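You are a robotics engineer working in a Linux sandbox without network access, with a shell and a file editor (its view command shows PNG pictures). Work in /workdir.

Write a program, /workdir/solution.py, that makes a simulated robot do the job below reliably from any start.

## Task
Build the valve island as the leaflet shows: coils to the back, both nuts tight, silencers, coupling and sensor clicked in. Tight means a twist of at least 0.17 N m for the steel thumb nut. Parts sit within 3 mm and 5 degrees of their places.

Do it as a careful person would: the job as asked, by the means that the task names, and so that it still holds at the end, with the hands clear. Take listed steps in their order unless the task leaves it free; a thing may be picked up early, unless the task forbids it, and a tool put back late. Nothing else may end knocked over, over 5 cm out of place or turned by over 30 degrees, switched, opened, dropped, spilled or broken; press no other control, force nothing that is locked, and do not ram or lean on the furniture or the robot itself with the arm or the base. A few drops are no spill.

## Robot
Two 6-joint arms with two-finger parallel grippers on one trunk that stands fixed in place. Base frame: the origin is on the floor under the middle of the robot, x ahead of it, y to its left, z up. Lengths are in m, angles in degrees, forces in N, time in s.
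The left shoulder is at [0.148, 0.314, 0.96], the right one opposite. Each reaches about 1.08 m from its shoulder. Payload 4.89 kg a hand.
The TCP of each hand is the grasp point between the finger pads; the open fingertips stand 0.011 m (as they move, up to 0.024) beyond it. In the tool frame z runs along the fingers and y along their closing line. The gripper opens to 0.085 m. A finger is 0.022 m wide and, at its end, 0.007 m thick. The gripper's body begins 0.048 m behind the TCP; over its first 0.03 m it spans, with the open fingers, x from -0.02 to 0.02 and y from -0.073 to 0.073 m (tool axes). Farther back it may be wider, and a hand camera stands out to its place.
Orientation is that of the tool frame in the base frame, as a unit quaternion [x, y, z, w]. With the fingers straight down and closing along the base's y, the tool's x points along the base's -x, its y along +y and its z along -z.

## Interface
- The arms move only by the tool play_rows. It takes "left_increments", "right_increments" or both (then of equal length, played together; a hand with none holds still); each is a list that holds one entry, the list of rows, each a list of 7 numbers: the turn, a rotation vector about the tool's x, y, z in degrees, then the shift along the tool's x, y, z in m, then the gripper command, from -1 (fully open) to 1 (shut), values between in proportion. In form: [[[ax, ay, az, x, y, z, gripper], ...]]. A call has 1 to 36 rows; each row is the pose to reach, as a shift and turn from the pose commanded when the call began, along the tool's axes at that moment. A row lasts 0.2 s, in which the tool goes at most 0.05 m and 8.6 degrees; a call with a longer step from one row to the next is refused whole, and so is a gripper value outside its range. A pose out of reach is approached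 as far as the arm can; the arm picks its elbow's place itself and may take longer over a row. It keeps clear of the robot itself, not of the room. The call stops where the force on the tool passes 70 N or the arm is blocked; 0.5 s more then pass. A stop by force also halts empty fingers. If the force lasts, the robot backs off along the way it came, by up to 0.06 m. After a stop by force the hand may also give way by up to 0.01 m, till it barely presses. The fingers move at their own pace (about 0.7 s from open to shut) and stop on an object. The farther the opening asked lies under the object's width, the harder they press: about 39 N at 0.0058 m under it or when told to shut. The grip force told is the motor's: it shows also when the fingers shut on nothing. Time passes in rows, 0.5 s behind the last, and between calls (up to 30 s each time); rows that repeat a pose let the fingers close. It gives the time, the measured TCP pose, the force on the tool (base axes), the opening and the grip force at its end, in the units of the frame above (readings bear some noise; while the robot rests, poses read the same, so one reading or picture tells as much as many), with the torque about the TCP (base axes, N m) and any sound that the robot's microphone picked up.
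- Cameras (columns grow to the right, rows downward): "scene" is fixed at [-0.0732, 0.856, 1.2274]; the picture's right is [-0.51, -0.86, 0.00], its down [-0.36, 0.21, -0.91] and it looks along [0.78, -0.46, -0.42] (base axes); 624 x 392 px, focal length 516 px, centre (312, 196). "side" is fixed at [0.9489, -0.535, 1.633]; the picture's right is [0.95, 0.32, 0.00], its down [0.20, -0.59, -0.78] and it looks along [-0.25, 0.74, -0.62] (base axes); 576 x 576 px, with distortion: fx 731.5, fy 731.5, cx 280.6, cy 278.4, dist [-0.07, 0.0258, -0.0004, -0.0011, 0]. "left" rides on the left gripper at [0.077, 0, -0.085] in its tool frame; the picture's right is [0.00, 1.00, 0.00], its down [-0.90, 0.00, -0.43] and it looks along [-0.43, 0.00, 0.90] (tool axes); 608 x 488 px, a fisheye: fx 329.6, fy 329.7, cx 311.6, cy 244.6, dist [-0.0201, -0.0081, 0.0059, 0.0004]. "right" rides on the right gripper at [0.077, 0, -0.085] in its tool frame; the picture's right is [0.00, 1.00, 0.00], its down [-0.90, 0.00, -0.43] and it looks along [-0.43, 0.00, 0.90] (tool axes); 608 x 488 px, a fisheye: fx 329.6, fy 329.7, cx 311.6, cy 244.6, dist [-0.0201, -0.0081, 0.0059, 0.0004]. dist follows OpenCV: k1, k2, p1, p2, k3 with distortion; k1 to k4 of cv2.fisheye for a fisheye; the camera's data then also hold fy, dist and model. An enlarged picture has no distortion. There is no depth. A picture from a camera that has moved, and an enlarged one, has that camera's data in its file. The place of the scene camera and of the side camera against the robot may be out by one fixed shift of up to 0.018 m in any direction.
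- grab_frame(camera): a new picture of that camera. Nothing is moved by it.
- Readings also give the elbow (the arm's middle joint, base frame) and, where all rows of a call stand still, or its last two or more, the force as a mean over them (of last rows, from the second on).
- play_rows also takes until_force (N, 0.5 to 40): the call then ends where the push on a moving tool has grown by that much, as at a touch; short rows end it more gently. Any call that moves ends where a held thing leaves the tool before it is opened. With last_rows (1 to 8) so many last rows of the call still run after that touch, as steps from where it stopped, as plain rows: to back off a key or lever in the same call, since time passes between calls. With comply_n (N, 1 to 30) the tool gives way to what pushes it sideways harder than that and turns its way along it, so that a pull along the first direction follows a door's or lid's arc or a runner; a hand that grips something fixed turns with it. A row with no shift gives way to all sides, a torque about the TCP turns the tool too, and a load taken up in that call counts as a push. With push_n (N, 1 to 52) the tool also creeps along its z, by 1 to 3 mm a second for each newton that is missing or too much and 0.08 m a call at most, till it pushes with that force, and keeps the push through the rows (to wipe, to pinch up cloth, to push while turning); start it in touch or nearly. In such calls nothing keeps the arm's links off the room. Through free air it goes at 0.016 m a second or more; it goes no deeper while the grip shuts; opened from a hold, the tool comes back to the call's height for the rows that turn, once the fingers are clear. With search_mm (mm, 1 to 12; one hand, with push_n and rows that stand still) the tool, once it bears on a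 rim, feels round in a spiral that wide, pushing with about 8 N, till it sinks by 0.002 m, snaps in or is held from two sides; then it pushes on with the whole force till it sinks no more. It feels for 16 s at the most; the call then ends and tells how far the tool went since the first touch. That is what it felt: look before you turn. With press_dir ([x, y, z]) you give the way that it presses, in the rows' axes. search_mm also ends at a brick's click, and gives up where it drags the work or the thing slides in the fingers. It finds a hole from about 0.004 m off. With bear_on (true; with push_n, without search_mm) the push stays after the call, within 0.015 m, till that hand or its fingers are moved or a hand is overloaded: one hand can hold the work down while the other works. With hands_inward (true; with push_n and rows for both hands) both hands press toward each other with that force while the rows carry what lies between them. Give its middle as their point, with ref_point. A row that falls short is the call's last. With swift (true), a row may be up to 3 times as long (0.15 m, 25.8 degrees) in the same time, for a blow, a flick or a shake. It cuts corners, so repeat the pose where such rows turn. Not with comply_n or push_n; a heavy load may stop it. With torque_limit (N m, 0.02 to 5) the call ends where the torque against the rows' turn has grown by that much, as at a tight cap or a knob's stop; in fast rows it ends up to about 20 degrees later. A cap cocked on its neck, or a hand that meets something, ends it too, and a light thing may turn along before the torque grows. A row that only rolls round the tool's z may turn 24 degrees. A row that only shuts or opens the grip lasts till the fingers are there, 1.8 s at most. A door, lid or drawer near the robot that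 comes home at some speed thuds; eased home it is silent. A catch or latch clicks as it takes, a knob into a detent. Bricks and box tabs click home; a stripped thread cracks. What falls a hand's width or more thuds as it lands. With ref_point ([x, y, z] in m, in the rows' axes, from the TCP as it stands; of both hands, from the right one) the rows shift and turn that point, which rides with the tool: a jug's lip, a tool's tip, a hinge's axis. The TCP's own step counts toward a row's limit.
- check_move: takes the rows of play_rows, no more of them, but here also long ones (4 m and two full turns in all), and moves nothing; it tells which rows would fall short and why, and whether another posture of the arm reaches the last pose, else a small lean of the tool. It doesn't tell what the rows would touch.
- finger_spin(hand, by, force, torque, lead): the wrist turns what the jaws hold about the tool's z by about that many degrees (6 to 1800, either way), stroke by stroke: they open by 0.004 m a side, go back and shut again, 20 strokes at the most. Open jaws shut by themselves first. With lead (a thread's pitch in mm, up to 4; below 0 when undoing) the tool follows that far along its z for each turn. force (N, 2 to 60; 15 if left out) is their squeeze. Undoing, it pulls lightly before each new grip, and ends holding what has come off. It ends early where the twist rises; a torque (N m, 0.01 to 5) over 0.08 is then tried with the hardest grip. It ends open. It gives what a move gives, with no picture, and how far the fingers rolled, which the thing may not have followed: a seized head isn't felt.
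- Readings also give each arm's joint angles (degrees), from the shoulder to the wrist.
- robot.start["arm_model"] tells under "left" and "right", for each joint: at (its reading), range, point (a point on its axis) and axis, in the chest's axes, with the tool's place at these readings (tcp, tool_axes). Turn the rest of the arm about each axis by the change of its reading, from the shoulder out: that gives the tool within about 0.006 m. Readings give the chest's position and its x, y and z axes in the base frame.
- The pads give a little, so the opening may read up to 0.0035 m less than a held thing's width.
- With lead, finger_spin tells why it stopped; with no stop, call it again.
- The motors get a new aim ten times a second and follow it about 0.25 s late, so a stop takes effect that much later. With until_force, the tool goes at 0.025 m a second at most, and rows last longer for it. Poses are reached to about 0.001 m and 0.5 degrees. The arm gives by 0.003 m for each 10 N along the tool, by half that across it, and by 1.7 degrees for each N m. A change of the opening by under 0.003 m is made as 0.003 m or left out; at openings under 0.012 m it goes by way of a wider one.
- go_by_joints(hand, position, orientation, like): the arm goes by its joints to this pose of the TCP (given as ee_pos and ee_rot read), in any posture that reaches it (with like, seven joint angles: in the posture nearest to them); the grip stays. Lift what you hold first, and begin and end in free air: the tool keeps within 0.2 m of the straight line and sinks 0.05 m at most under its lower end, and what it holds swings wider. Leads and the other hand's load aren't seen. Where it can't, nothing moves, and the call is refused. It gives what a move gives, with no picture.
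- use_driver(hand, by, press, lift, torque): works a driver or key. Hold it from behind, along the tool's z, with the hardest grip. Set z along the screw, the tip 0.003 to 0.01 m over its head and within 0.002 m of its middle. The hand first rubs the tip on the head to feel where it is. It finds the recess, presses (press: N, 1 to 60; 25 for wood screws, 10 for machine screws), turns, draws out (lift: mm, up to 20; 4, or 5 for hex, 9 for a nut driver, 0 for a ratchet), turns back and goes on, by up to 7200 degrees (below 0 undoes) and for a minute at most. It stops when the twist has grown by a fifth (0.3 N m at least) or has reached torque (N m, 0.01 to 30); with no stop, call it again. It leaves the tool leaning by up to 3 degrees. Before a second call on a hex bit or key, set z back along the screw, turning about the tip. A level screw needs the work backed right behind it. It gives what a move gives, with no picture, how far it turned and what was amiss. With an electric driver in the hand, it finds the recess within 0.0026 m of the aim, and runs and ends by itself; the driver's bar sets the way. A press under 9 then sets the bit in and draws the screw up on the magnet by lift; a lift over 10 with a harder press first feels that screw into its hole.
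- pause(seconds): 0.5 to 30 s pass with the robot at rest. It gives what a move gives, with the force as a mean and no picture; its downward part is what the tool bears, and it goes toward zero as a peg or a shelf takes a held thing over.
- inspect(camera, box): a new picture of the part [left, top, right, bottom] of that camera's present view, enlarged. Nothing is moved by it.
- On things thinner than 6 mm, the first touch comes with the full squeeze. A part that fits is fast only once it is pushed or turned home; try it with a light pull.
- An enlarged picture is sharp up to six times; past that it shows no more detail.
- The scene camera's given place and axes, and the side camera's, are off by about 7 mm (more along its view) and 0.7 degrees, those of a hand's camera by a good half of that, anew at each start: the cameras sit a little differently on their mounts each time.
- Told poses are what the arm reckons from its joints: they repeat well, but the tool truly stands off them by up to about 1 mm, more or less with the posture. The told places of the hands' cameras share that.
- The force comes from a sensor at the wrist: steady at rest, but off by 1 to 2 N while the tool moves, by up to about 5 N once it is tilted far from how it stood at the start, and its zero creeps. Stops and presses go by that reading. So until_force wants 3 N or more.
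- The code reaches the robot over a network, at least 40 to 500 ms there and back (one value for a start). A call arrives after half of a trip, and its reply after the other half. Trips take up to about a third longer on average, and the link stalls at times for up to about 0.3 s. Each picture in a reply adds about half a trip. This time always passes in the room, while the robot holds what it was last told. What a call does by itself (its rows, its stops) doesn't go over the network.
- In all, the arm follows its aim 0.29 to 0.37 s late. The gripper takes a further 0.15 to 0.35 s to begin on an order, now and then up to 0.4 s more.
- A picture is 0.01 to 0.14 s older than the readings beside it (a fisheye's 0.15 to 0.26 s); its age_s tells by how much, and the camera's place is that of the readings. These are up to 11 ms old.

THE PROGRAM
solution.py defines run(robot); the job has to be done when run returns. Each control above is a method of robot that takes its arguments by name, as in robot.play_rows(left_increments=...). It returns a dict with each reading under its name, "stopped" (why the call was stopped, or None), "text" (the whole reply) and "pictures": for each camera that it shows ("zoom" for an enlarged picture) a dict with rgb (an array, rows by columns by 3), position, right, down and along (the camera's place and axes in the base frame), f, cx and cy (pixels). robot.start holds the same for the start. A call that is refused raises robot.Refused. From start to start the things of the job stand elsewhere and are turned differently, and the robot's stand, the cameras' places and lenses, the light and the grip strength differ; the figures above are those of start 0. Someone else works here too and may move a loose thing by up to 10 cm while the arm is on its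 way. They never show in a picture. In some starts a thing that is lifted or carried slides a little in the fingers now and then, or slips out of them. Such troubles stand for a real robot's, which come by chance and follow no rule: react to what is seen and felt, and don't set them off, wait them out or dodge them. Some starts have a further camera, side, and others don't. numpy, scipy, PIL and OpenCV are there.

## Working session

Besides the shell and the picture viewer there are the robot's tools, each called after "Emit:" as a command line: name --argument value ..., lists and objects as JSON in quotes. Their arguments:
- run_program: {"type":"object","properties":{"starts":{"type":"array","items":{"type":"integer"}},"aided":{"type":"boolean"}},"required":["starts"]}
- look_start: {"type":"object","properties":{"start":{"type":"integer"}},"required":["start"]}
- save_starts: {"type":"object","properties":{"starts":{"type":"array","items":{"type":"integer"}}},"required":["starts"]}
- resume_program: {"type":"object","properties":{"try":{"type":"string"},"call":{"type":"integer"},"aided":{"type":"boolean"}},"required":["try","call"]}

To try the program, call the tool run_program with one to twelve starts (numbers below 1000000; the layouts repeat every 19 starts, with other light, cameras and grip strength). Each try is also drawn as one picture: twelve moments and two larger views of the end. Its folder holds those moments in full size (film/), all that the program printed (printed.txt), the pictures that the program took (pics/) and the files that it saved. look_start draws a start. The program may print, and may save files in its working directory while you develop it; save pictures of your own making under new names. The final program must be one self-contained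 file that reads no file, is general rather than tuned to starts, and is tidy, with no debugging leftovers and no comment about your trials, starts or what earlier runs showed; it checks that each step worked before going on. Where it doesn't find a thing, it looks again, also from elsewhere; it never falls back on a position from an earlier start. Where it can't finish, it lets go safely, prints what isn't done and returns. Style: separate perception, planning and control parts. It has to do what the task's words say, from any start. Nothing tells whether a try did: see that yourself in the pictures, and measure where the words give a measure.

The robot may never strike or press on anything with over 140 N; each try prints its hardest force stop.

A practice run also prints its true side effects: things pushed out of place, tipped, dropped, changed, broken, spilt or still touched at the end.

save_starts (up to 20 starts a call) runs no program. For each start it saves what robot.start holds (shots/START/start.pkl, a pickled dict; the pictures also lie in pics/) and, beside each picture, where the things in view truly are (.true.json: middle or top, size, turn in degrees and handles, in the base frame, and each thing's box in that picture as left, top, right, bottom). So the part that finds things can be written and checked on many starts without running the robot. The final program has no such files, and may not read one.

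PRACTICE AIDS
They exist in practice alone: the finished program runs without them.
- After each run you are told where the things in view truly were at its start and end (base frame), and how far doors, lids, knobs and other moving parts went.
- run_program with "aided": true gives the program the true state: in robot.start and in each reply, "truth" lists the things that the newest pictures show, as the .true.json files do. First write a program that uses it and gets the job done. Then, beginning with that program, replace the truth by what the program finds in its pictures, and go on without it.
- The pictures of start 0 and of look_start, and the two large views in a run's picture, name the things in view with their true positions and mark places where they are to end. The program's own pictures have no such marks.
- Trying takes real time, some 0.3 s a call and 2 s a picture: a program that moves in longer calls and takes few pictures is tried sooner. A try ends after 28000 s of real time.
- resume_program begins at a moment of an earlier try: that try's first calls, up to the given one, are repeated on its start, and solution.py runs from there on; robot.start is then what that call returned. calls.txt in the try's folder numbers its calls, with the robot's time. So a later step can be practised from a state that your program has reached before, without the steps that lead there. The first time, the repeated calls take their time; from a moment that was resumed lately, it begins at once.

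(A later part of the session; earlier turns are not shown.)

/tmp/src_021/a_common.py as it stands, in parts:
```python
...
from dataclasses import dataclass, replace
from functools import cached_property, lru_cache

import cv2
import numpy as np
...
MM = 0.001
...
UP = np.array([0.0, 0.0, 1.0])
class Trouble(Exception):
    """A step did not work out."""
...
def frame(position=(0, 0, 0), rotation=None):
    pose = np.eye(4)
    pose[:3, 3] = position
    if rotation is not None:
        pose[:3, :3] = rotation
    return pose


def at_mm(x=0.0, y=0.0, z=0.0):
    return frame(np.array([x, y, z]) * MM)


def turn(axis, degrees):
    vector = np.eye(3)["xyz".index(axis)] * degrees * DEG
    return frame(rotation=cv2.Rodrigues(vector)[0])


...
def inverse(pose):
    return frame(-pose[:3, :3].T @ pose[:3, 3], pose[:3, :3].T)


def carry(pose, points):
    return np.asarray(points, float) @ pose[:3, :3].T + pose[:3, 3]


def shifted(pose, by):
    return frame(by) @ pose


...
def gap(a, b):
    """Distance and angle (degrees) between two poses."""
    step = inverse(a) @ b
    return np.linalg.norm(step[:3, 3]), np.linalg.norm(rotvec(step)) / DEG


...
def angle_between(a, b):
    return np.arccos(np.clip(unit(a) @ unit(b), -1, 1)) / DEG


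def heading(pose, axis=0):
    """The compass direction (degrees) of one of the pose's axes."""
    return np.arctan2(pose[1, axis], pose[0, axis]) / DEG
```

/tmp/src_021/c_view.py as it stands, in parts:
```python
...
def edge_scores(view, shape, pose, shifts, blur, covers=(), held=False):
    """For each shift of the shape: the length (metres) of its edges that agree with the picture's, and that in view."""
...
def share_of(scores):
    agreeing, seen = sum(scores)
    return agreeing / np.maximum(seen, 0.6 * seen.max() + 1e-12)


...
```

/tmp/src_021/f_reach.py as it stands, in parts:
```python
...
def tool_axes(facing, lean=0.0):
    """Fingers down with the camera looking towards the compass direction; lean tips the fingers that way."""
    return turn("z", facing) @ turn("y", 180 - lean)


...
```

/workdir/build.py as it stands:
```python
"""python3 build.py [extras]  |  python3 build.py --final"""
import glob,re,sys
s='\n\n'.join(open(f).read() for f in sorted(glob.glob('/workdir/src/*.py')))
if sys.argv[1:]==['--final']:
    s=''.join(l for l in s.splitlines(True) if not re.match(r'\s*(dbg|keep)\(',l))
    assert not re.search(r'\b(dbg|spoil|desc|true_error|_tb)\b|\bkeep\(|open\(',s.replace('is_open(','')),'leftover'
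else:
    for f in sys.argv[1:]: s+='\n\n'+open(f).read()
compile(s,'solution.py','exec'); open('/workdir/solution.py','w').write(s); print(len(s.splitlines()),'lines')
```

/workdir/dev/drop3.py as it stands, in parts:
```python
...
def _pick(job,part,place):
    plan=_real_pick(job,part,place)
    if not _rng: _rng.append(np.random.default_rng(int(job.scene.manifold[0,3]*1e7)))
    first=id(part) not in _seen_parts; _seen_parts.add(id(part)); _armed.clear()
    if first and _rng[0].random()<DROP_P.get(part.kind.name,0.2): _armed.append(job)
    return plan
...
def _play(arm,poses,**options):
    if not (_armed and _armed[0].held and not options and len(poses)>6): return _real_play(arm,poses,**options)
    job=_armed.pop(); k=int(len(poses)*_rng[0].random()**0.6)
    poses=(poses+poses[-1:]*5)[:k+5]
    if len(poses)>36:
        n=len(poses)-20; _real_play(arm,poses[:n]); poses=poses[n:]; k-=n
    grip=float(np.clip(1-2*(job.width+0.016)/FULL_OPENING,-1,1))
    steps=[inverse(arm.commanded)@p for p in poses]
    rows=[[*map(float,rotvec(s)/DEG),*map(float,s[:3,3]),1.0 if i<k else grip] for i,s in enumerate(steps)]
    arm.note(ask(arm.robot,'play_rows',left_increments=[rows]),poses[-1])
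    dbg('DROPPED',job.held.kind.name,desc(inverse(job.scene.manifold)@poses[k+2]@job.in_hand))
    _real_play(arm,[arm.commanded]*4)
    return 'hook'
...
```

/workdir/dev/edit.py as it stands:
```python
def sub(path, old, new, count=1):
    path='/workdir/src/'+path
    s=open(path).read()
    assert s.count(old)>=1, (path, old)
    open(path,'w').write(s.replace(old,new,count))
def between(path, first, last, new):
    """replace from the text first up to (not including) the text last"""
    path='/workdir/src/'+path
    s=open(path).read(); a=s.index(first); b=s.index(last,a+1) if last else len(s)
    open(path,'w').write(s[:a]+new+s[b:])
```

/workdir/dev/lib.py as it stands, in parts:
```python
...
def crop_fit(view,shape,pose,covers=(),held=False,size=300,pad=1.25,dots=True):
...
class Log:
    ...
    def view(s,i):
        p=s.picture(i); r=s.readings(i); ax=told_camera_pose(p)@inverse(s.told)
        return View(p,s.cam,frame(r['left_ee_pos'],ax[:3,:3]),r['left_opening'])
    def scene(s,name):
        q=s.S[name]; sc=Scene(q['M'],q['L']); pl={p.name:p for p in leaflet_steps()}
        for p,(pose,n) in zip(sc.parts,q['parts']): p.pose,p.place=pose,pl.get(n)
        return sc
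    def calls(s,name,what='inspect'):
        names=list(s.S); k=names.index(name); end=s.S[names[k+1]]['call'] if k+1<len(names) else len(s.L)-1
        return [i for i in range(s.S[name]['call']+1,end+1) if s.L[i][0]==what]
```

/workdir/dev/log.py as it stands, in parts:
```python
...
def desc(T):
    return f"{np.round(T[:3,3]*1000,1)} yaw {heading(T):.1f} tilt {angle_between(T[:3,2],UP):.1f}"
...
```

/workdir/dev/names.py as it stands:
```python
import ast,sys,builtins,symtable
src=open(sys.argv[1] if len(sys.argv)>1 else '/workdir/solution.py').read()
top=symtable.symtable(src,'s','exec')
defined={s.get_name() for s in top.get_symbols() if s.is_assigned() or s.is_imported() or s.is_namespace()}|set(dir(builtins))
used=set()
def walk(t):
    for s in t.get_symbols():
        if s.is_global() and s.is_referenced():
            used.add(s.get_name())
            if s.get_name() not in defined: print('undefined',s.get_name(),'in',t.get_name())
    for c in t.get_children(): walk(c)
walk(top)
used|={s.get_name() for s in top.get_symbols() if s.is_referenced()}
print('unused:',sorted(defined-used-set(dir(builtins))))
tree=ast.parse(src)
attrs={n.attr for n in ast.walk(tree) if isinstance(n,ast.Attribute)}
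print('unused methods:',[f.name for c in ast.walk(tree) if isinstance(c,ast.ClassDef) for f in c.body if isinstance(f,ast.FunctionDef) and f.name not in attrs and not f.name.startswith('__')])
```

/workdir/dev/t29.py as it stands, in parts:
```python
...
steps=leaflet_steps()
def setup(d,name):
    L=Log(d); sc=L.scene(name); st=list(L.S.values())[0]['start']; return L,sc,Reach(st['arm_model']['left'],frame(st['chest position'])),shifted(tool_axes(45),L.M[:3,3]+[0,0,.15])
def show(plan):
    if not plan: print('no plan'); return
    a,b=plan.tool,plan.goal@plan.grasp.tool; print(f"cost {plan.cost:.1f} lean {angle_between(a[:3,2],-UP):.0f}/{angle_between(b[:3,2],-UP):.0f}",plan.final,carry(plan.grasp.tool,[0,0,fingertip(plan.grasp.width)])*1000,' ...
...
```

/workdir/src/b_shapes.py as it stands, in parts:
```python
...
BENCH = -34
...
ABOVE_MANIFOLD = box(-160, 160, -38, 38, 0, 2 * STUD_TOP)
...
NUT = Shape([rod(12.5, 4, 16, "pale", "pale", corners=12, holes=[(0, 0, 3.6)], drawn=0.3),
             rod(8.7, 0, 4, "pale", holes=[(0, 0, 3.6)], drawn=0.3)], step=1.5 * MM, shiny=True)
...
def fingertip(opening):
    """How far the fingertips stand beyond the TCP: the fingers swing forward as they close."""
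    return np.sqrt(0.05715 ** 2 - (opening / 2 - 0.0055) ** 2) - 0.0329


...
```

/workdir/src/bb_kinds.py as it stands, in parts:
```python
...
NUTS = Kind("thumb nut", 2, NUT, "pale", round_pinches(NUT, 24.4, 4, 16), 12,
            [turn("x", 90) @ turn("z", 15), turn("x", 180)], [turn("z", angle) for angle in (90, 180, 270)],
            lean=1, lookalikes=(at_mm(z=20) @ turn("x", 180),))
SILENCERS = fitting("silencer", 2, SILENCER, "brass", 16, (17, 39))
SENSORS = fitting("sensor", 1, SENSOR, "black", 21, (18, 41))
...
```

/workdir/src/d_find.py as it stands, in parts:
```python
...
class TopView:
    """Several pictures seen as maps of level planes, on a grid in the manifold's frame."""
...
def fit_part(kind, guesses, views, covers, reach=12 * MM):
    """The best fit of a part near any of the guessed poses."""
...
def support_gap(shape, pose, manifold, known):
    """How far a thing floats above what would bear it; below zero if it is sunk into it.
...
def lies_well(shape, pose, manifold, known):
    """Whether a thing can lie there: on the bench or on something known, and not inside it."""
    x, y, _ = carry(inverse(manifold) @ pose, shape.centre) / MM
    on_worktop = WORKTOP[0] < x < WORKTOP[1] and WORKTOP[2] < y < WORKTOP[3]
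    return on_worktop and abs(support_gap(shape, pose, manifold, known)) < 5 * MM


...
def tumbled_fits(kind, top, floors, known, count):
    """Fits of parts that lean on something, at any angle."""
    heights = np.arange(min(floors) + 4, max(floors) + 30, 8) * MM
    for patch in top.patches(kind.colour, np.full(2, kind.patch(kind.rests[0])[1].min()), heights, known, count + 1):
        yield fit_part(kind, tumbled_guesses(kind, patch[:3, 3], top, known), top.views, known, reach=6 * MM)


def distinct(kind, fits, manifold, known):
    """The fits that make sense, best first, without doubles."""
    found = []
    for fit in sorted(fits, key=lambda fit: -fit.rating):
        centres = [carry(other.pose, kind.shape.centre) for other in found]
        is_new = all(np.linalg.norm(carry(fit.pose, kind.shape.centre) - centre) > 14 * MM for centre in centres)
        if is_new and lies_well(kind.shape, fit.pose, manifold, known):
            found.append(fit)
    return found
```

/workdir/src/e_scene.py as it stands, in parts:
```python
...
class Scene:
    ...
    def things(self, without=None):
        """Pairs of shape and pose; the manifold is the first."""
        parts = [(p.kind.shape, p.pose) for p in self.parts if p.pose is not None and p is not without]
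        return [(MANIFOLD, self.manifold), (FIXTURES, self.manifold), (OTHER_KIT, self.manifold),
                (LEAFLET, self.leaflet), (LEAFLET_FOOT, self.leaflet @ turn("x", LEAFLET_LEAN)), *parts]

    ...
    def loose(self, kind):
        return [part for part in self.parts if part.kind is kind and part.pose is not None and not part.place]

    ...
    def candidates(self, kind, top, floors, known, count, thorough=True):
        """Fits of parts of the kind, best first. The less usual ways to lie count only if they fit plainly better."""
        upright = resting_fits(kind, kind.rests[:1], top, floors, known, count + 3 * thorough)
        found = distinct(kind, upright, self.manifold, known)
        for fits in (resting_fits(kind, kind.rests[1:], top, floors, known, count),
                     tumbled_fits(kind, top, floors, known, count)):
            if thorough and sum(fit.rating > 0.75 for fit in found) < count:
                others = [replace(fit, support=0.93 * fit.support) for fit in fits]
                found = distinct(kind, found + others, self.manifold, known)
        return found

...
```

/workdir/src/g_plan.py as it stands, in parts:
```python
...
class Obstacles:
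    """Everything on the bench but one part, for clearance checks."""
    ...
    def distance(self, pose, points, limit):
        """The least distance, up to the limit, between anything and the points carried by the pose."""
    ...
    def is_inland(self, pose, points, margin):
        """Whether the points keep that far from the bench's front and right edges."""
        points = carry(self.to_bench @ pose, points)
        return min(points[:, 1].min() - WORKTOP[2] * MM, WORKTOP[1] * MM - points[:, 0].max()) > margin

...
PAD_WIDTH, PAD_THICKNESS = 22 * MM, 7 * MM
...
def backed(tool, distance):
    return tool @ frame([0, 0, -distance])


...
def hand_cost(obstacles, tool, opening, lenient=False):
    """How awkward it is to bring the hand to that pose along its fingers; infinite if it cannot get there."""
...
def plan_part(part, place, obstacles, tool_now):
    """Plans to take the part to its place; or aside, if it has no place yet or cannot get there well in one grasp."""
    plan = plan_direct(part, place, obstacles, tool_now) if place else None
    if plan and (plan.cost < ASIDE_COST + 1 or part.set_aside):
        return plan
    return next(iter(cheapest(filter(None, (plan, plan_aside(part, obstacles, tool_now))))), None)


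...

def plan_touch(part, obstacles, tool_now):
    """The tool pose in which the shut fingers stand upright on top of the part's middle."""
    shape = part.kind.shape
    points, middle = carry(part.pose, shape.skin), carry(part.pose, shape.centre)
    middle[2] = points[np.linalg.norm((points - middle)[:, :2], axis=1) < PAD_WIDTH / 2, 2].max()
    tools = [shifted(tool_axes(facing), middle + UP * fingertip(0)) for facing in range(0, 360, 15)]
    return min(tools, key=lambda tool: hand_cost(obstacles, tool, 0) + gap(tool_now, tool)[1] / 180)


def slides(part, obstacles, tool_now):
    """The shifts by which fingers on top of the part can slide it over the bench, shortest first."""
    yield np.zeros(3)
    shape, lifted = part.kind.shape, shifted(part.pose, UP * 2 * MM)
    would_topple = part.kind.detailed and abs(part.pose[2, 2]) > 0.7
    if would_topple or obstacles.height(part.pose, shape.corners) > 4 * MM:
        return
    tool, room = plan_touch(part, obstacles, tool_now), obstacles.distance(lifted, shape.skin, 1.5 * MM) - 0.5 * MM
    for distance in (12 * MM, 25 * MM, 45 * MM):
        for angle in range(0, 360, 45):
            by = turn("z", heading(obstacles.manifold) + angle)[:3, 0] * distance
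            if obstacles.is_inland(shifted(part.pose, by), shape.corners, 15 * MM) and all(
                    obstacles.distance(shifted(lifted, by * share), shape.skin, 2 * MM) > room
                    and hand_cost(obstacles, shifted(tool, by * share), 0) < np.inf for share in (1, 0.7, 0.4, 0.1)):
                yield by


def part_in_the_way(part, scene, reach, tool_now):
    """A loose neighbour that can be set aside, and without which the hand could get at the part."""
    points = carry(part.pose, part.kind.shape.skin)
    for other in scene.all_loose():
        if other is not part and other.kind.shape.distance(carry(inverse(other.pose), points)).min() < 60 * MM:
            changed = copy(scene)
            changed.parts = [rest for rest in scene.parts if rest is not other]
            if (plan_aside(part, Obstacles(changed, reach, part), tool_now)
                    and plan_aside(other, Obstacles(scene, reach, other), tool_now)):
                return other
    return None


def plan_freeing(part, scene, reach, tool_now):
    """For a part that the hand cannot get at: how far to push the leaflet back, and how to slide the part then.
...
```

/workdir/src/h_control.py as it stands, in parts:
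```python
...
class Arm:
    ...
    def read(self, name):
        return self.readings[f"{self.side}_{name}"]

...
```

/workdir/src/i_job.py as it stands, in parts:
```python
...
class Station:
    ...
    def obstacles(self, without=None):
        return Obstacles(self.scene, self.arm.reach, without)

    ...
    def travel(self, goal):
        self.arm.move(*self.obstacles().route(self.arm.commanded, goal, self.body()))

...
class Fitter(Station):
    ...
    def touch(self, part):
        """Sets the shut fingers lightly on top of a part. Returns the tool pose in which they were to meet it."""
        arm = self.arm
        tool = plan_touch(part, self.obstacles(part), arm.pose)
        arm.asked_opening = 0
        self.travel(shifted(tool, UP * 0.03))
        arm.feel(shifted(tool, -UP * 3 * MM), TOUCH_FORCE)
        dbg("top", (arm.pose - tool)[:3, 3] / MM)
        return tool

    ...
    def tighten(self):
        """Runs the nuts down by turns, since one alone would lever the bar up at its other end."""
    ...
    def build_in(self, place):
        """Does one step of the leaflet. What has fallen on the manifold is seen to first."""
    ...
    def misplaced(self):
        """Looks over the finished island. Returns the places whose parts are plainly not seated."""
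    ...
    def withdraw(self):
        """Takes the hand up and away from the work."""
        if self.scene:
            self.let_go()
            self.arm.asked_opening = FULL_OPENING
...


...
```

```bash
cd /workdir && cat > /tmp/e5.py <<'EOF'
exec(open('dev/edit.py').read())
sub('d_find.py','''def distinct(kind''','''def island_fits(kind, top, known, count):
    """Fits of pale parts that lie on the manifold or its valves, where only their edges tell them from the ground."""
    ground = carry(inverse(top.manifold), np.vstack([carry(pose, shape.skin) for shape, pose in known]))
    spots, hits = top.grid[ABOVE_MANIFOLD.distance(top.grid + UP * MM) < 0], []
    for tile in np.unique(spots[:, 0] // 0.04) if kind.colour == "pale" else ():
        cells = spots[spots[:, 0] // 0.04 == tile]
        middle = cells.mean(0)
        below = ground[(np.abs(ground - middle) < [0.03, 0.05, 0.05]).all(1)]
        cells[:, 2] = np.max(below[:, 2] * (np.abs(cells[:, None] - below)[..., :2].max(2) < 4 * MM), 1, initial=0)
        shifts = (cells - middle) @ top.manifold[:3, :3].T
        for rest in kind.rests:
            for yaw in range(0, 360, 20 if abs(rest[2, 2]) < 0.9 else 360):
                pose = top.manifold @ frame(middle) @ turn("z", yaw) @ rest
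                merit = share_of(edge_scores(view, kind.shape, pose, shifts, top.CELL / 2) for view in top.views)
                hits.append((merit.max(), shifted(pose, shifts[merit.argmax()])))
    hits = (pose for _, pose in sorted(hits, key=lambda hit: -hit[0]) if lies_well(kind.shape, pose, top.manifold, known))
    for pose in islice(hits, count + 5):
        yield fit_part(kind, [pose], top.views, known, reach=4 * MM)


def distinct(kind''')
sub('a_common.py','''lru_cache
''','''lru_cache
from itertools import islice
''')
EOF
python3 /tmp/e5.py; cat > dev/t40.py <<'EOF'
exec(open('/workdir/dev/t29.py').read().split('if __name__')[0])
L,sc,reach,now=setup('runs/022_start7600','left nut')
c=L.calls('left nut','grab_frame'); print(c); V=[L.view(i) for i in c[:4]]
for p in sc.loose(NUTS): p.pose=None
top=TopView(V,sc.manifold,(-268,52,-160,160)); known=sc.things(); t=time.time()
F=list(island_fits(NUTS,top,known,1)); print(time.time()-t)
for f in F: print(f'{f.rating:.2f} s{f.support:.2f} c{f.colour:.2f}',desc(inverse(L.M)@f.pose),support_gap(NUT,f.pose,L.M,known)*1000)
f=max(F,key=lambda f:f.rating)
tile([crop_fit(v,NUT,f.pose,known,size=350,pad=4) for v in V],4,'/tmp/v.png')
EOF
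python3 dev/t40.py
```

```text
[408, 410, 412, 414, 422, 424, 426, 428, 430, 432, 434, 436]
10.911614418029785
0.66 s0.66 c1.00 [-110.83  -23.08   -0.64] yaw -1.46 tilt 0.01 -0.6441174173937858
0.35 s0.35 c0.96 [-142.73  -22.34    2.7 ] yaw 2.61 tilt 0.01 -4.950792412318347
0.43 s0.43 c0.76 [-21.44 -28.58  18.28] yaw -1.11 tilt 90.62 -2.486280287909943
0.39 s0.39 c0.75 [-64.9  -28.52  18.38] yaw 0.03 tilt 90.70 -2.488650937113774
0.21 s0.45 c0.31 [-23.61 -31.95  44.91] yaw 174.72 tilt 94.83 -6.29613070665952
0.25 s0.34 c0.54 [ 24.92 -28.6   18.59] yaw -0.74 tilt 90.97 -2.4668677122112355
```

View /tmp/v.png

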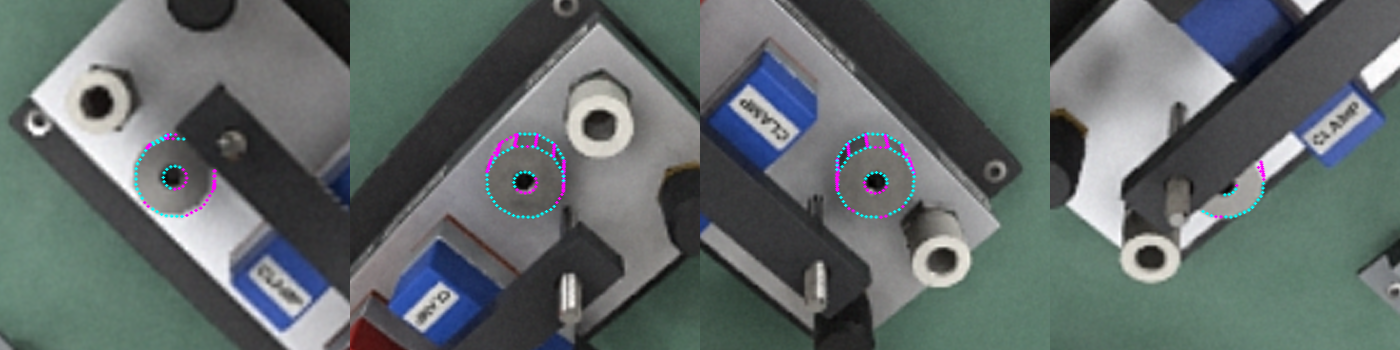

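```bash
cd /workdir && cat > /tmp/e6.py <<'EOF'
exec(open('dev/edit.py').read())
between('d_find.py','def island_fits','def distinct(kind','''def island_fits(kind, top, floors, known, count):
    """Fits of pale parts that lie on the manifold or its valves, where only their edges tell them from the ground."""
    if kind.colour != "pale" or max(floors) < BENCH / 2:
        return
    ground = carry(inverse(top.manifold), np.vstack([carry(pose, shape.skin) for shape, pose in known]))
    spots, hits = top.grid[ABOVE_MANIFOLD.distance(top.grid + UP * MM) < 0], []
    for strip in np.unique(spots[:, 0] // 0.04):
        cells = spots[spots[:, 0] // 0.04 == strip]
        middle = cells.mean(0)
        below = ground[(np.abs(ground - middle) < [0.03, 0.05, 0.05]).all(1)]
        cells[:, 2] = np.max(below[:, 2] * (np.abs(cells[:, None] - below)[..., :2].max(2) < 4 * MM), 1, initial=0)
        shifts = (cells - middle) @ top.manifold[:3, :3].T
        for rest in kind.rests:
            for yaw in range(0, 360, 20 if abs(rest[2, 2]) < 0.9 else 360):
                pose = top.manifold @ frame(middle) @ turn("z", yaw) @ rest
                merit = share_of(edge_scores(view, kind.shape, pose, shifts, top.CELL / 2) for view in top.views)
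                hits.append((merit.max(), shifted(pose, shifts[merit.argmax()])))
    poses = (pose for _, pose in sorted(hits, key=lambda hit: -hit[0]))
    for pose in islice((pose for pose in poses if lies_well(kind.shape, pose, top.manifold, known)), count + 5):
        yield fit_part(kind, [pose], top.views, known, reach=4 * MM)


''')
EOF
cat dev/edit.py; python3 /tmp/e6.py; grep -n "def distinct" src/d_find.py; sed -n '/^def island_fits/,$p' src/d_find.py | tail -18
```

```text
def sub(path, old, new, count=1):
    path='/workdir/src/'+path
    s=open(path).read()
    assert s.count(old)>=1, (path, old)
    open(path,'w').write(s.replace(old,new,count))
def between(path, first, last, new):
    """replace from the text first up to (not including) the text last"""
    path='/workdir/src/'+path
    s=open(path).read(); a=s.index(first); b=s.index(last,a+1) if last else len(s)
    open(path,'w').write(s[:a]+new+s[b:])
307:def distinct(kind, fits, manifold, known):
            for yaw in range(0, 360, 20 if abs(rest[2, 2]) < 0.9 else 360):
                pose = top.manifold @ frame(middle) @ turn("z", yaw) @ rest
                merit = share_of(edge_scores(view, kind.shape, pose, shifts, top.CELL / 2) for view in top.views)
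                hits.append((merit.max(), shifted(pose, shifts[merit.argmax()])))
    poses = (pose for _, pose in sorted(hits, key=lambda hit: -hit[0]))
    for pose in islice((pose for pose in poses if lies_well(kind.shape, pose, top.manifold, known)), count + 5):
        yield fit_part(kind, [pose], top.views, known, reach=4 * MM)


def distinct(kind, fits, manifold, known):
    """The fits that make sense, best first, without doubles."""
    found = []
    for fit in sorted(fits, key=lambda fit: -fit.rating):
        centres = [carry(other.pose, kind.shape.centre) for other in found]
        is_new = all(np.linalg.norm(carry(fit.pose, kind.shape.centre) - centre) > 14 * MM for centre in centres)
        if is_new and lies_well(kind.shape, fit.pose, manifold, known):
            found.append(fit)
    return found
```

```bash
cd /workdir && cat > /tmp/e7.py <<'EOF'
exec(open('dev/edit.py').read())
sub('e_scene.py','''                     tumbled_fits(kind, top, floors, known, count)):''','''                     tumbled_fits(kind, top, floors, known, count), island_fits(kind, top, floors, known, count)):''')
between('g_plan.py','def plan_touch','def part_in_the_way','''def plan_touch(part, obstacles, tool_now):
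    """The tool pose in which the shut fingers stand on top of the part's middle, upright if there is room."""
    shape = part.kind.shape
    points, middle = carry(part.pose, shape.skin), carry(part.pose, shape.centre)
    middle[2] = points[np.linalg.norm((points - middle)[:, :2], axis=1) < PAD_WIDTH / 2, 2].max()
    for lean in (0, -18, 18, -35):
        tip = frame([np.sign(lean) * PAD_WIDTH / 2, 0, -fingertip(0)])
        tools = [shifted(tool_axes(facing, lean), middle) @ tip for facing in range(0, 360, 15)]
        costs = [hand_cost(obstacles, tool, 0) + gap(tool_now, tool)[1] / 180 for tool in tools]
        if min(costs) < np.inf:
            return tools[np.argmin(costs)]
    return None


def slides(part, obstacles, tool_now):
    """The shifts by which fingers on top of the part can slide it over the bench or the manifold, shortest first."""
    yield np.zeros(3)
    shape, lifted = part.kind.shape, shifted(part.pose, UP * 2 * MM)
    height, tool = obstacles.height(part.pose, shape.corners), plan_touch(part, obstacles, tool_now)
    on_manifold = abs(height + BENCH * MM) < 2 * MM
    would_topple = part.kind.detailed and abs(part.pose[2, 2]) > 0.7
    if tool is None or would_topple or height > 4 * MM and not on_manifold:
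        return
    room = obstacles.distance(lifted, shape.skin, 1.5 * MM) - 0.5 * MM
    for distance in (12 * MM, 25 * MM, 45 * MM):
        for angle in range(0, 360, 45):
            by = turn("z", heading(obstacles.manifold) + angle)[:3, 0] * distance
            moved = shifted(part.pose, by)
            falls = on_manifold and ABOVE_MANIFOLD.distance(carry(obstacles.to_bench @ moved, shape.centre)) > -2 * MM
            if not falls and obstacles.is_inland(moved, shape.corners, 15 * MM) and all(
                    obstacles.distance(shifted(lifted, by * share), shape.skin, 2 * MM) > room
                    and hand_cost(obstacles, shifted(tool, by * share), 0) < np.inf for share in (1, 0.7, 0.4, 0.1)):
                yield by


''')
sub('i_job.py','''        arm.asked_opening = 0
        self.travel(shifted(tool, UP * 0.03))
''','''        if tool is None:
            raise Trouble(f"the fingers cannot get on top of the {part.kind.name}")
        arm.asked_opening = 0
        self.travel(backed(tool, 0.03))
''')
EOF
python3 /tmp/e7.py; cat > dev/t41.py <<'EOF'
exec(open('/workdir/dev/t29.py').read().split('if __name__')[0])
def attempt(sc,part,place,reach,now):
    t=time.time(); ob=Obstacles(sc,reach,part); show(plan_part(part,place,ob,now)); print(f'{time.time()-t:.0f}s')
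    tl=plan_touch(part,ob,now)
    if tl is not None: print('touch lean',angle_between(tl[:3,2],-UP),'tip edges',carry(inverse(sc.manifold)@tl,[[-.011,0,fingertip(0)],[.011,0,fingertip(0)]]).ravel()*1000)
    try:
        push,by=plan_freeing(part,sc,reach,now); print(push,by@L.M[:3,:3]*1000); sc.leaflet=shifted(sc.leaflet,L.M[:3,1]*push); part.pose=shifted(part.pose,by); show(plan_part(part,place,Obstacles(sc,reach,part),now))
    except Trouble as e: print(e)
L,sc,reach,now=setup('runs/022_start7600','left nut'); part=sc.loose(NUTS)[0]; part.pose=L.M@at_mm(-110.8,-23.1,-.3); attempt(sc,part,steps[-2],reach,now)
L,sc,reach,now=setup('runs/022_start7602','sensor'); part=sc.loose(SENSORS)[0]; part.pose=L.M@at_mm(-142.2,21.2,11.3)@turn('z',83.8)@turn('x',90); print((inverse(L.M)@part.pose)[:3,2]); attempt(sc,part,steps[10],reach,now)
L,sc,reach,now=setup('runs/022_start7615','back silencer'); part=sc.loose(SILENCERS)[0]; part.pose=at_mm(872.3,511,727.5)@turn('z',41.4)@turn('x',90); print(desc(inverse(L.M)@part.pose),(inverse(L.M)@part.pose)[:3,2]); attempt(sc,part,steps[8],reach,now)
EOF
(python3 dev/t41.py > /tmp/b.txt 2>&1 & timeout 550 python3 dev/t39.py top 1 40 1 12 13 16 25 > /tmp/a.txt 2>&1; wait); cat /tmp/a.txt /tmp/b.txt | cut -c1-150
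```

```text
1 thumb nut slide? (99,26) axis [ 0. -0. -1.] t44 
12 thumb nut slide (-102,26) axis [0. 0. 1.] t105 
13 silencer slide (91,12) axis [0.32 0.95 0.  ] t13 
16 coupling slide (-117,-11) axis [-0.48  0.88  0.  ] t14 
25 thumb nut slide? (-97,-17) axis [0.99 0.12 0.  ] t18 
top {'slide?': 2, 'slide': 3}
cost 21.0 lean 40/40 False [-3.99  0.    8.54] goal [-260.  -20.  -34.] yaw 90.00 tilt 0.00
72s
touch lean 0.0 tip edges [-110.79  -12.1    15.7  -110.81  -34.1    15.7 ]
0 [12. -0.  0.]
cost 16.0 lean 20/20 False [-3.04 -3.04 10.1 ] goal [-240.  -80.  -34.] yaw 45.00 tilt 0.00
[ 0.99 -0.11  0.  ]
cost 13.7 lean 10/10 False [-0.87 -4.94 22.  ] goal [-262.   -80.   -23.5] yaw 90.00 tilt 90.00
8s
touch lean 0.0 tip edges [-112.51   26.56   21.8  -128.15   11.09   21.8 ]
0 [-25.   0.   0.]
cost 7.2 lean 0/0 False [ 0.  -8.8 29.5] goal [-240.  -122.   -23.5] yaw 180.00 tilt 90.00
[130.59 134.12 -26.05] yaw 86.24 tilt 90.00 [ 1.   -0.07  0.  ]
cost 11.3 lean 10/10 False [-3.28 -4.41 21.  ] goal [265.15  14.85 -26.  ] yaw 45.00 tilt 90.00
6s
touch lean 17.999999999999986 tip edges [166.3  117.9  -24.85 151.55 132.74 -18.05]
0 [-31.82 -31.82   0.  ]
cost 7.4 lean 0/0 False [ 0.  -4.3 28. ] goal [ 199. -140.  -26.] yaw 90.00 tilt 90.00
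```

```bash
cd /workdir && python3 - <<'EOF'
exec(open('dev/edit.py').read())
sub('g_plan.py','frame([np.sign(lean) * PAD_WIDTH / 2,','frame([-np.sign(lean) * PAD_WIDTH / 2,')
sub('g_plan.py','''        tip = frame(''','''        to_edge = frame(''')
sub('g_plan.py','''middle) @ tip for''','''middle) @ to_edge for''')
EOF
cat dev/mkresume.py dev/x_rest.py; for s in 7600 7602 7615; do python3 - <<EOF
import pickle
L=pickle.load(open('runs/022_start$s/log.pkl','rb'))
print($s,[i for i,c in enumerate(L) if c[0]=='play_rows' and len({r[6] for r in c[1].get('left_increments',[[[0]*7]])[0]})>1], list(pickle.load(open('runs/022_start$s/snap.pkl','rb')))[-2:])
EOF
done
```

```text
"""usage: mkresume.py run_dir step script.py  -> builds solution.py that restores the snapshot and calls experiment(job, steps)"""
import sys,pickle,base64,subprocess
d,step,script=sys.argv[1:4]
q=pickle.load(open(d+'/snap.pkl','rb'))[step]
open('/tmp/resume_part.py','w').write(f'''
import base64 as _b64
RESUME=True
_Q=_pk.loads(_b64.b64decode({base64.b64encode(pickle.dumps(q))!r}))
def _restore(robot):
    now=dict(robot.start); pics=dict(now.get('pictures') or {{}})
    pics['left']=robot.grab_frame(camera='left')['pictures']['left']; pics['scene']=robot.grab_frame(camera='scene')['pictures']['scene']
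    robot.start={{**_Q['start'],**now,'pictures':pics}}
    job=Fitter(robot); a=job.arm
    a.told_mount=_Q['told']; a.camera.mount=_Q['mount']; a.camera.gains=_Q['gains']; a.asked_opening=_Q['asked']
    job.scene=Scene(_Q['M'],_Q['L']); steps=leaflet_steps(); by={{p.name:p for p in steps}}
    for p,(pose,n) in zip(job.scene.parts,_Q['parts']): p.pose,p.place=pose,by.get(n)
    if _Q['room']:
        job.room_camera=RoomCamera(robot,'scene'); job.room_camera.camera.mount,job.room_camera.camera.gains=_Q['room']
    _SNAP['resume']=snapshot(job)
    return job,steps
def _real_run(robot):
    experiment(*_restore(robot))
''')
subprocess.run(['python3','/workdir/build.py','/workdir/dev/log.py','/tmp/resume_part.py',script])
print('resume at call',q['call'])
def experiment(job,steps):
    done=[p.place for p in job.scene.parts]
    todo=[p for p in steps if p not in done][:globals().get('NSTEPS',99)]
    try:
        for place in todo: job.build_in(place)
        if all(p.place for p in job.scene.parts):
            job.tighten(); print('misplaced',[p.name for p in job.misplaced()])
    except Trouble as t: print('Stopped',t)
    job.withdraw()
7600 [85, 174, 405] ['left nut', 'right nut']
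7602 [65, 297] ['front silencer', 'sensor']
7615 [125, 145, 235, 254] ['green valve', 'back silencer']
```

```bash
cd /workdir && cat > dev/x_lost.py <<'EOF'
def experiment(job,steps):
    done=[p.place for p in job.scene.parts]
    todo=[p for p in steps if p not in done][:2]
    for i,p in enumerate(job.scene.loose(todo[0].kind)):
        p.pose=None; p.last_seen=job.arm.pose[:3,3] if i==0 else None
    try:
        for place in todo: job.build_in(place)
        if all(p.place for p in job.scene.parts):
            job.tighten(); print('misplaced',[p.name for p in job.misplaced()])
    except Trouble as t: print('Stopped',t)
    job.withdraw()
EOF
python3 dev/names.py; python3 dev/t41.py 2>&1 | grep touch; python3 dev/mkresume.py runs/022_start7600 "left nut" dev/x_lost.py; grep -n "" runs/022_start7600/calls.txt | sed -n 404,409p | cut -c1-150
```

```text
unused: ['_sys', 'spoil', 'valve']
unused methods: []
touch lean 0.0 tip edges [-110.79  -12.1    15.7  -110.81  -34.1    15.7 ]
touch lean 0.0 tip edges [-112.51   26.56   21.8  -128.15   11.09   21.8 ]
touch lean 35.0 tip edges [151.55 132.74 -18.05 167.18 141.71  -5.43]
2643 lines
resume at call 394
404:404 990.4 s play_rows
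405:405 995.2 s play_rows
406:406 997.4 s play_rows
407:407 1002.7 s play_rows
408:408 1002.9 s grab_frame
409:409 1007.0 s play_rows
```

Emit:
resume_program --try "022_start7600" --call 406

```text
start 7600: the program ran to its end; ended at 1819 s after 159 calls; force stops 0; side effects: none; picture: runs/023_start7600/film.png
truly, at the start (base frame, m): valve gasket middle [0.491, 0.506, 0.722], turned -45.0 degrees; blue valve middle [0.843, 0.302, 0.74], turned 175.0 degrees; valve gasket middle [0.569, 0.454, 0.735], turned -49.0 degrees; red valve middle [0.436, 0.638, 0.74], turned -144.0 degrees; valve gasket middle [0.587, 0.402, 0.736], turned -40.0 degrees; yellow valve middle [0.763, 0.242, 0.74], turned 104.0 degrees; valve gasket middle [0.646, 0.351, 0.724], turned -46.0 degrees; green valve middle [0.524, 0.658, 0.74], turned 12.0 degrees; hold down bar middle [0.724, 0.627, 0.725], turned -41.0 degrees; steel thumb nut middle [0.722, 0.291, 0.728], turned 180.0 degrees; steel thumb nut middle [0.832, 0.184, 0.728], turned -105.0 degrees; exhaust silencer middle [0.643, 0.276, 0.741], turned 118.0 degrees; exhaust silencer middle [0.679, 0.312, 0.741], turned 111.0 degrees; supply coupling middle [0.638, 0.439, 0.739], turned 138.0 degrees; pressure sensor middle [0.613, 0.799, 0.742], turned -134.0 degrees; clamp arm middle [0.308, 0.725, 0.727], turned -45.0 degrees
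truly, at the end (base frame, m): valve gasket middle [0.637, 0.556, 0.756], turned -45.0 degrees; blue valve middle [0.643, 0.562, 0.778], turned -44.0 degrees; valve gasket middle [0.7, 0.491, 0.756], turned -45.0 degrees; red valve middle [0.675, 0.531, 0.778], turned -45.0 degrees; valve gasket middle [0.668, 0.524, 0.756], turned -45.0 degrees; yellow valve middle [0.707, 0.499, 0.778], turned -45.0 degrees; valve gasket middle [0.732, 0.46, 0.756], turned -45.0 degrees; green valve middle [0.739, 0.467, 0.778], turned -45.0 degrees; hold down bar middle [0.684, 0.508, 0.797], turned 135.0 degrees; steel thumb nut middle [0.608, 0.584, 0.81], turned 163.0 degrees; steel thumb nut middle [0.761, 0.431, 0.809], turned -115.0 degrees; exhaust silencer middle [0.77, 0.391, 0.763], turned 75.0 degrees; exhaust silencer middle [0.801, 0.422, 0.763], turned 74.0 degrees; supply coupling middle [0.568, 0.593, 0.761], turned 81.0 degrees; pressure sensor middle [0.599, 0.624, 0.764], turned -44.0 degrees; leaflet middle [0.834, 0.676, 0.863], turned -45.0 degrees
misplaced []
```

```bash
cd /workdir && grep -v "^   #\|^   still\|^lock\|^top\|^pressed\|^final\|^spun" runs/023_start7600/dbg.txt | head -24 | cut -c1-150; python3 dev/mkresume.py runs/022_start7602 "sensor" dev/x_lost.py
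```

```text
== left nut  call 2 t 0 cpu 1 rss 107
search thumb nut False 0.34 [-212.6  161.5  -38.1] yaw -0.2 tilt 0.0
search thumb nut True 0.54 [-110.9  -23.2   -0.4] yaw -1.1 tilt 0.0
search thumb nut True 0.35 [-45.1  15.3   9.7] yaw 176.5 tilt 99.0
close thumb nut 0.34 s0.34 c0.87 [676.3 564.9 762.8] yaw 130.6 tilt 70.8 moved [14.24 15.3   0.67] 
close thumb nut 0.49 s0.49 c0.93 [646.7 796.9 730.6] yaw -164.0 tilt 73.3 moved [-5.65 23.9   4.22] 
close thumb nut 0.41 s0.41 c0.88 [606.6 565.2 765.1] yaw 46.8 tilt 91.7 moved [-6.08 28.28 -4.96] 
search thumb nut False 0.81 [ 180.3 -127.5  -34. ] yaw 5.3 tilt 0.0
close thumb nut 0.81 s0.81 c1.00 [588.2 568.8 752.1] yaw -47.9 tilt 0.0 moved [-0.54  0.63 -0.14] 
fallen thumb nut [-111.   -23.3   -0.4] yaw -3.0 tilt 0.0 False
close thumb nut 0.81 s0.81 c1.00 [588.4 569.2 752.2] yaw -49.0 tilt 0.0 moved [0.25 0.4  0.16] 
plan cost 16.4 w24 lean 10 [ 4.29 -7.44 35.66] False
shut 24.8 31.9 [-0.6, -1.4, 1.0] [ 0.06  0.02 -0.62]
carry [92, 72, 50, 50, 50, 50]
in hand 0.81 s0.81 c0.89 [0.45 0.15 0.19] [-0.04  0.01  0.2 ]  base s0.00 seen 0.00
close thumb nut 0.92 s0.92 c1.00 [721.1 290.1 718.4] yaw -30.5 tilt 0.0 moved [ 0.29  0.85 -0.11] 
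plan cost 0.5 w24 lean 0 [ 0.    0.   27.86] True
shut 24.1 31.9 [-0.4, -1.1, 0.7] [-0.06  0.09  0.04]
carry [50, 50, 50, 50, 50, 50, 50, 50, 50, 50, 79, 113, 113]
in hand 0.86 s0.86 c1.00 [0.08 0.06 0.17] [ 0.04 -0.19 -0.09]  base s1.00 seen 0.25
down [0.25 0.   5.99] [-0.1, -0.6, 1.0]
placed 0.95 [0.09 0.06 2.58] [-0.81  0.19  0.05] 
== right nut  call 90 t 1354 cpu 163 rss 259
close thumb nut 0.93 s0.93 c1.00 [442.8 521.1 718.6] yaw -92.3 tilt 0.1 moved [ 0.18  0.28 -0.09] 
2643 lines
resume at call 287
```

Emit:
resume_program --try "022_start7602" --call 298

```text
start 7602: the program ran to its end; ended at 944 s after 86 calls; force stops 0; side effects: none; picture: runs/024_start7602/film.png
truly, at the start (base frame, m): valve gasket middle [0.511, 0.508, 0.724], turned -57.0 degrees; blue valve middle [0.783, 0.267, 0.74], turned 140.0 degrees; valve gasket middle [0.545, 0.437, 0.736], turned -38.0 degrees; red valve middle [0.378, 0.595, 0.74], turned -128.0 degrees; valve gasket middle [0.594, 0.411, 0.736], turned -51.0 degrees; yellow valve middle [0.687, 0.311, 0.74], turned 156.0 degrees; valve gasket middle [0.618, 0.332, 0.724], turned -63.0 degrees; green valve middle [0.444, 0.638, 0.74], turned 167.0 degrees; hold down bar middle [0.731, 0.59, 0.725], turned -40.0 degrees; steel thumb nut middle [0.777, 0.189, 0.728], turned 62.0 degrees; steel thumb nut middle [1.013, 0.51, 0.728], turned 4.0 degrees; exhaust silencer middle [0.908, 0.274, 0.741], turned -20.0 degrees; exhaust silencer middle [0.706, 0.386, 0.741], turned 142.0 degrees; supply coupling middle [0.436, 0.786, 0.739], turned 123.0 degrees; pressure sensor middle [0.546, 0.804, 0.742], turned -137.0 degrees; yellow air fitting middle [0.292, 0.815, 0.743], turned -45.0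 degrees
truly, at the end (base frame, m): valve gasket middle [0.732, 0.46, 0.756], turned 135.0 degrees; blue valve middle [0.643, 0.562, 0.778], turned -45.0 degrees; valve gasket middle [0.637, 0.555, 0.756], turned -45.0 degrees; red valve middle [0.675, 0.531, 0.778], turned -45.0 degrees; valve gasket middle [0.669, 0.524, 0.756], turned -45.0 degrees; yellow valve middle [0.707, 0.499, 0.778], turned -45.0 degrees; valve gasket middle [0.701, 0.492, 0.756], turned -45.0 degrees; green valve middle [0.739, 0.467, 0.778], turned -45.0 degrees; hold down bar middle [0.442, 0.747, 0.725], turned 45.0 degrees; steel thumb nut middle [0.777, 0.189, 0.728], turned 62.0 degrees; steel thumb nut middle [1.013, 0.51, 0.728], turned 4.0 degrees; exhaust silencer middle [0.77, 0.391, 0.763], turned 16.0 degrees; exhaust silencer middle [0.801, 0.422, 0.763], turned 136.0 degrees; supply coupling middle [0.568, 0.593, 0.761], turned 130.0 degrees; pressure sensor middle [0.599, 0.624, 0.764], turned -45.0 degrees; leaflet middle [0.827, 0.681, 0.863], turned -44.0 degrees
```

```bash
cd /workdir && grep -v "^   #\|^   still\|^lock\|^top\|^pressed\|^final\|^spun" runs/024_start7602/dbg.txt | head -16 | cut -c1-130; python3 - <<'EOF'
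exec(open('dev/edit.py').read())
sub('d_find.py','''        for rest in kind.rests:
            for yaw in range(0, 360, 20 if''','''        for rest in (rest for rest in kind.rests if kind.detailed or abs(rest[2, 2]) > 0.9):
            for yaw in range(0, 360, 20 if''')
sub('d_find.py','''    """Fits of pale parts that lie on the manifold or its valves, where only their edges tell them from the ground."""
''','''    """Fits of pale parts that lie on the manifold or its valves, where only their edges tell them from the ground.

    A nut would not stay there on its rim.
    """
''')
EOF
python3 dev/t40.py | tail -7; python3 dev/mkresume.py runs/022_start7615 "back silencer" dev/x_lost.py
```

```text
== sensor  call 2 t 0 cpu 2 rss 107
search sensor True 0.56 [-142.4   21.    10.6] yaw -109.5 tilt 93.3
close sensor 0.87 s0.87 c0.99 [597.5 623.2 764.4] yaw -147.5 tilt 90.7 moved [0.03 0.06 0.8 ] 
fallen sensor [-142.4   21.1   11.4] yaw -102.7 tilt 90.7 False
close sensor 0.89 s0.89 c0.98 [598.  623.  763.4] yaw -143.9 tilt 90.3 moved [ 0.55 -0.18 -1.04] 
plan cost 15.1 w44 lean 10 [-0.61 19.55 22.  ] False
shut 43.9 35.8 [-0.3, -0.1, 0.8] [-0.64  0.16 -0.2 ]
carry [106, 106, 79, 50, 50, 50, 50, 50]
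in hand 0.88 s0.88 c0.89 [ 0.59 -0.11  0.7 ] [ 0.12 -0.08 -0.06]  base s0.00 seen 0.00
close sensor 0.80 s0.80 c0.94 [441.1 635.8 727.9] yaw 45.1 tilt 89.8 moved [-0.47 -0.29 -0.88] 
plan cost 6.4 w21 lean 40 [ 6.97 14.3  37.63] True
shut 20.5 35.8 [1.0, 0.5, 3.7] [-0.06 -0.19 -1.51]
carry [52, 52, 52, 52, 51, 50, 51]
in hand 0.82 s0.82 c0.91 [ 1.63 -0.41  0.22] [-0.04  0.76  0.07]  base s0.73 seen 0.25
down [ 0.03 -0.08  0.72] [-1.1, -1.1, 1.1]
placed 0.87 [ 0.13 -0.54 -0.25] [ 0.28  0.04 -0.04] 
[408, 410, 412, 414, 422, 424, 426, 428, 430, 432, 434, 436]
2646 lines
resume at call 225Traceback (most recent call last):
  File "/workdir/dev/t40.py", line 6, in <module>
    F=list(island_fits(NUTS,top,known,1)); print(time.time()-t)
           ~~~~~~~~~~~^^^^^^^^^^^^^^^^^^
TypeError: island_fits() missing 1 required positional argument: 'count'
```

Emit:
resume_program --try "022_start7615" --call 236

```text
start 7615: the program ran to its end; ended at 820 s after 81 calls; force stops 0; side effects: none; picture: runs/025_start7615/film.png
truly, at the start (base frame, m): valve gasket middle [0.488, 0.469, 0.731], turned -53.0 degrees; blue valve middle [0.608, 0.302, 0.74], turned -137.0 degrees; valve gasket middle [0.553, 0.441, 0.736], turned -45.0 degrees; red valve middle [0.369, 0.661, 0.74], turned -146.0 degrees; valve gasket middle [0.583, 0.398, 0.736], turned -44.0 degrees; yellow valve middle [0.721, 0.247, 0.74], turned -102.0 degrees; valve gasket middle [0.626, 0.368, 0.736], turned -45.0 degrees; green valve middle [0.461, 0.612, 0.74], turned -101.0 degrees; hold down bar middle [0.723, 0.593, 0.725], turned 125.0 degrees; steel thumb nut middle [0.839, 0.242, 0.728], turned 97.0 degrees; steel thumb nut middle [0.801, 0.322, 0.728], turned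 172.0 degrees; exhaust silencer middle [0.695, 0.392, 0.741], turned -52.0 degrees; exhaust silencer middle [0.723, 0.327, 0.741], turned 13.0 degrees; supply coupling middle [0.451, 0.503, 0.739], turned -33.0 degrees; pressure sensor middle [0.564, 0.848, 0.742], turned -99.0 degrees
truly, at the end (base frame, m): valve gasket middle [0.732, 0.46, 0.756], turned 135.0 degrees; blue valve middle [0.644, 0.562, 0.778], turned -45.0 degrees; valve gasket middle [0.669, 0.524, 0.756], turned -45.0 degrees; red valve middle [0.675, 0.53, 0.778], turned -45.0 degrees; valve gasket middle [0.636, 0.556, 0.756], turned -45.0 degrees; yellow valve middle [0.707, 0.498, 0.778], turned -45.0 degrees; valve gasket middle [0.7, 0.492, 0.756], turned -45.0 degrees; green valve middle [0.739, 0.466, 0.778], turned -45.0 degrees; hold down bar middle [0.475, 0.79, 0.749], turned -145.0 degrees; steel thumb nut middle [0.839, 0.242, 0.728], turned 97.0 degrees; steel thumb nut middle [0.801, 0.322, 0.728], turned 172.0 degrees; exhaust silencer middle [0.77, 0.391, 0.763], turned -48.0 degrees; exhaust silencer middle [0.801, 0.422, 0.763], turned -46.0 degrees; supply coupling middle [0.509, 0.564, 0.73], turned -37.0 degrees; pressure sensor middle [0.565, 0.849, 0.742], turned -99.0 degrees; leaflet middle [0.849, 0.656, 0.863], turned -48.0 degrees
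```

```bash
cd /workdir && sed -i 's/random()\*\*0.6)/random()*0.92)/; s/^DROP_P=.*/DROP_P={"gasket":0.2,"thumb nut":0.5,"coupling":0.5,"sensor":0.4,"silencer":0.35,"hold-down bar":0.4}/; s/DROP_P.get(part.kind.name,0.2)/DROP_P.get(part.kind.name,0.3)/' dev/drop3.py && sed -i 's/island_fits(NUTS,top,known,1)/island_fits(NUTS,top,ALL_FLOORS,known,1)/' dev/t40.py && python3 dev/t40.py | tail -7 && python3 dev/names.py && python3 build.py dev/log.py dev/drop3.py
```

```text
3.6965038776397705
0.66 s0.66 c1.00 [-110.83  -23.08   -0.64] yaw -1.46 tilt 0.01 -0.6441174173937858
0.35 s0.35 c0.96 [-142.73  -22.34    2.7 ] yaw 2.61 tilt 0.01 -4.950792412318347
0.39 s0.39 c1.00 [-110.76  -23.23   19.21] yaw -1.85 tilt 179.98 3.2042913694901864
0.14 s0.35 c0.25 [ 16.23 -18.46  48.43] yaw -0.70 tilt 179.99 -5.370798227284313
0.15 s0.38 c0.25 [ 15.68 -18.04  35.41] yaw -2.19 tilt 0.00 -3.094472184646972
0.25 s0.25 c0.79 [-45.22  31.17  -5.86] yaw -1.54 tilt 0.00 -5.8585053390590724
unused: ['RESUME', '_sys', 'spoil', 'valve']
unused methods: []
2639 lines
```

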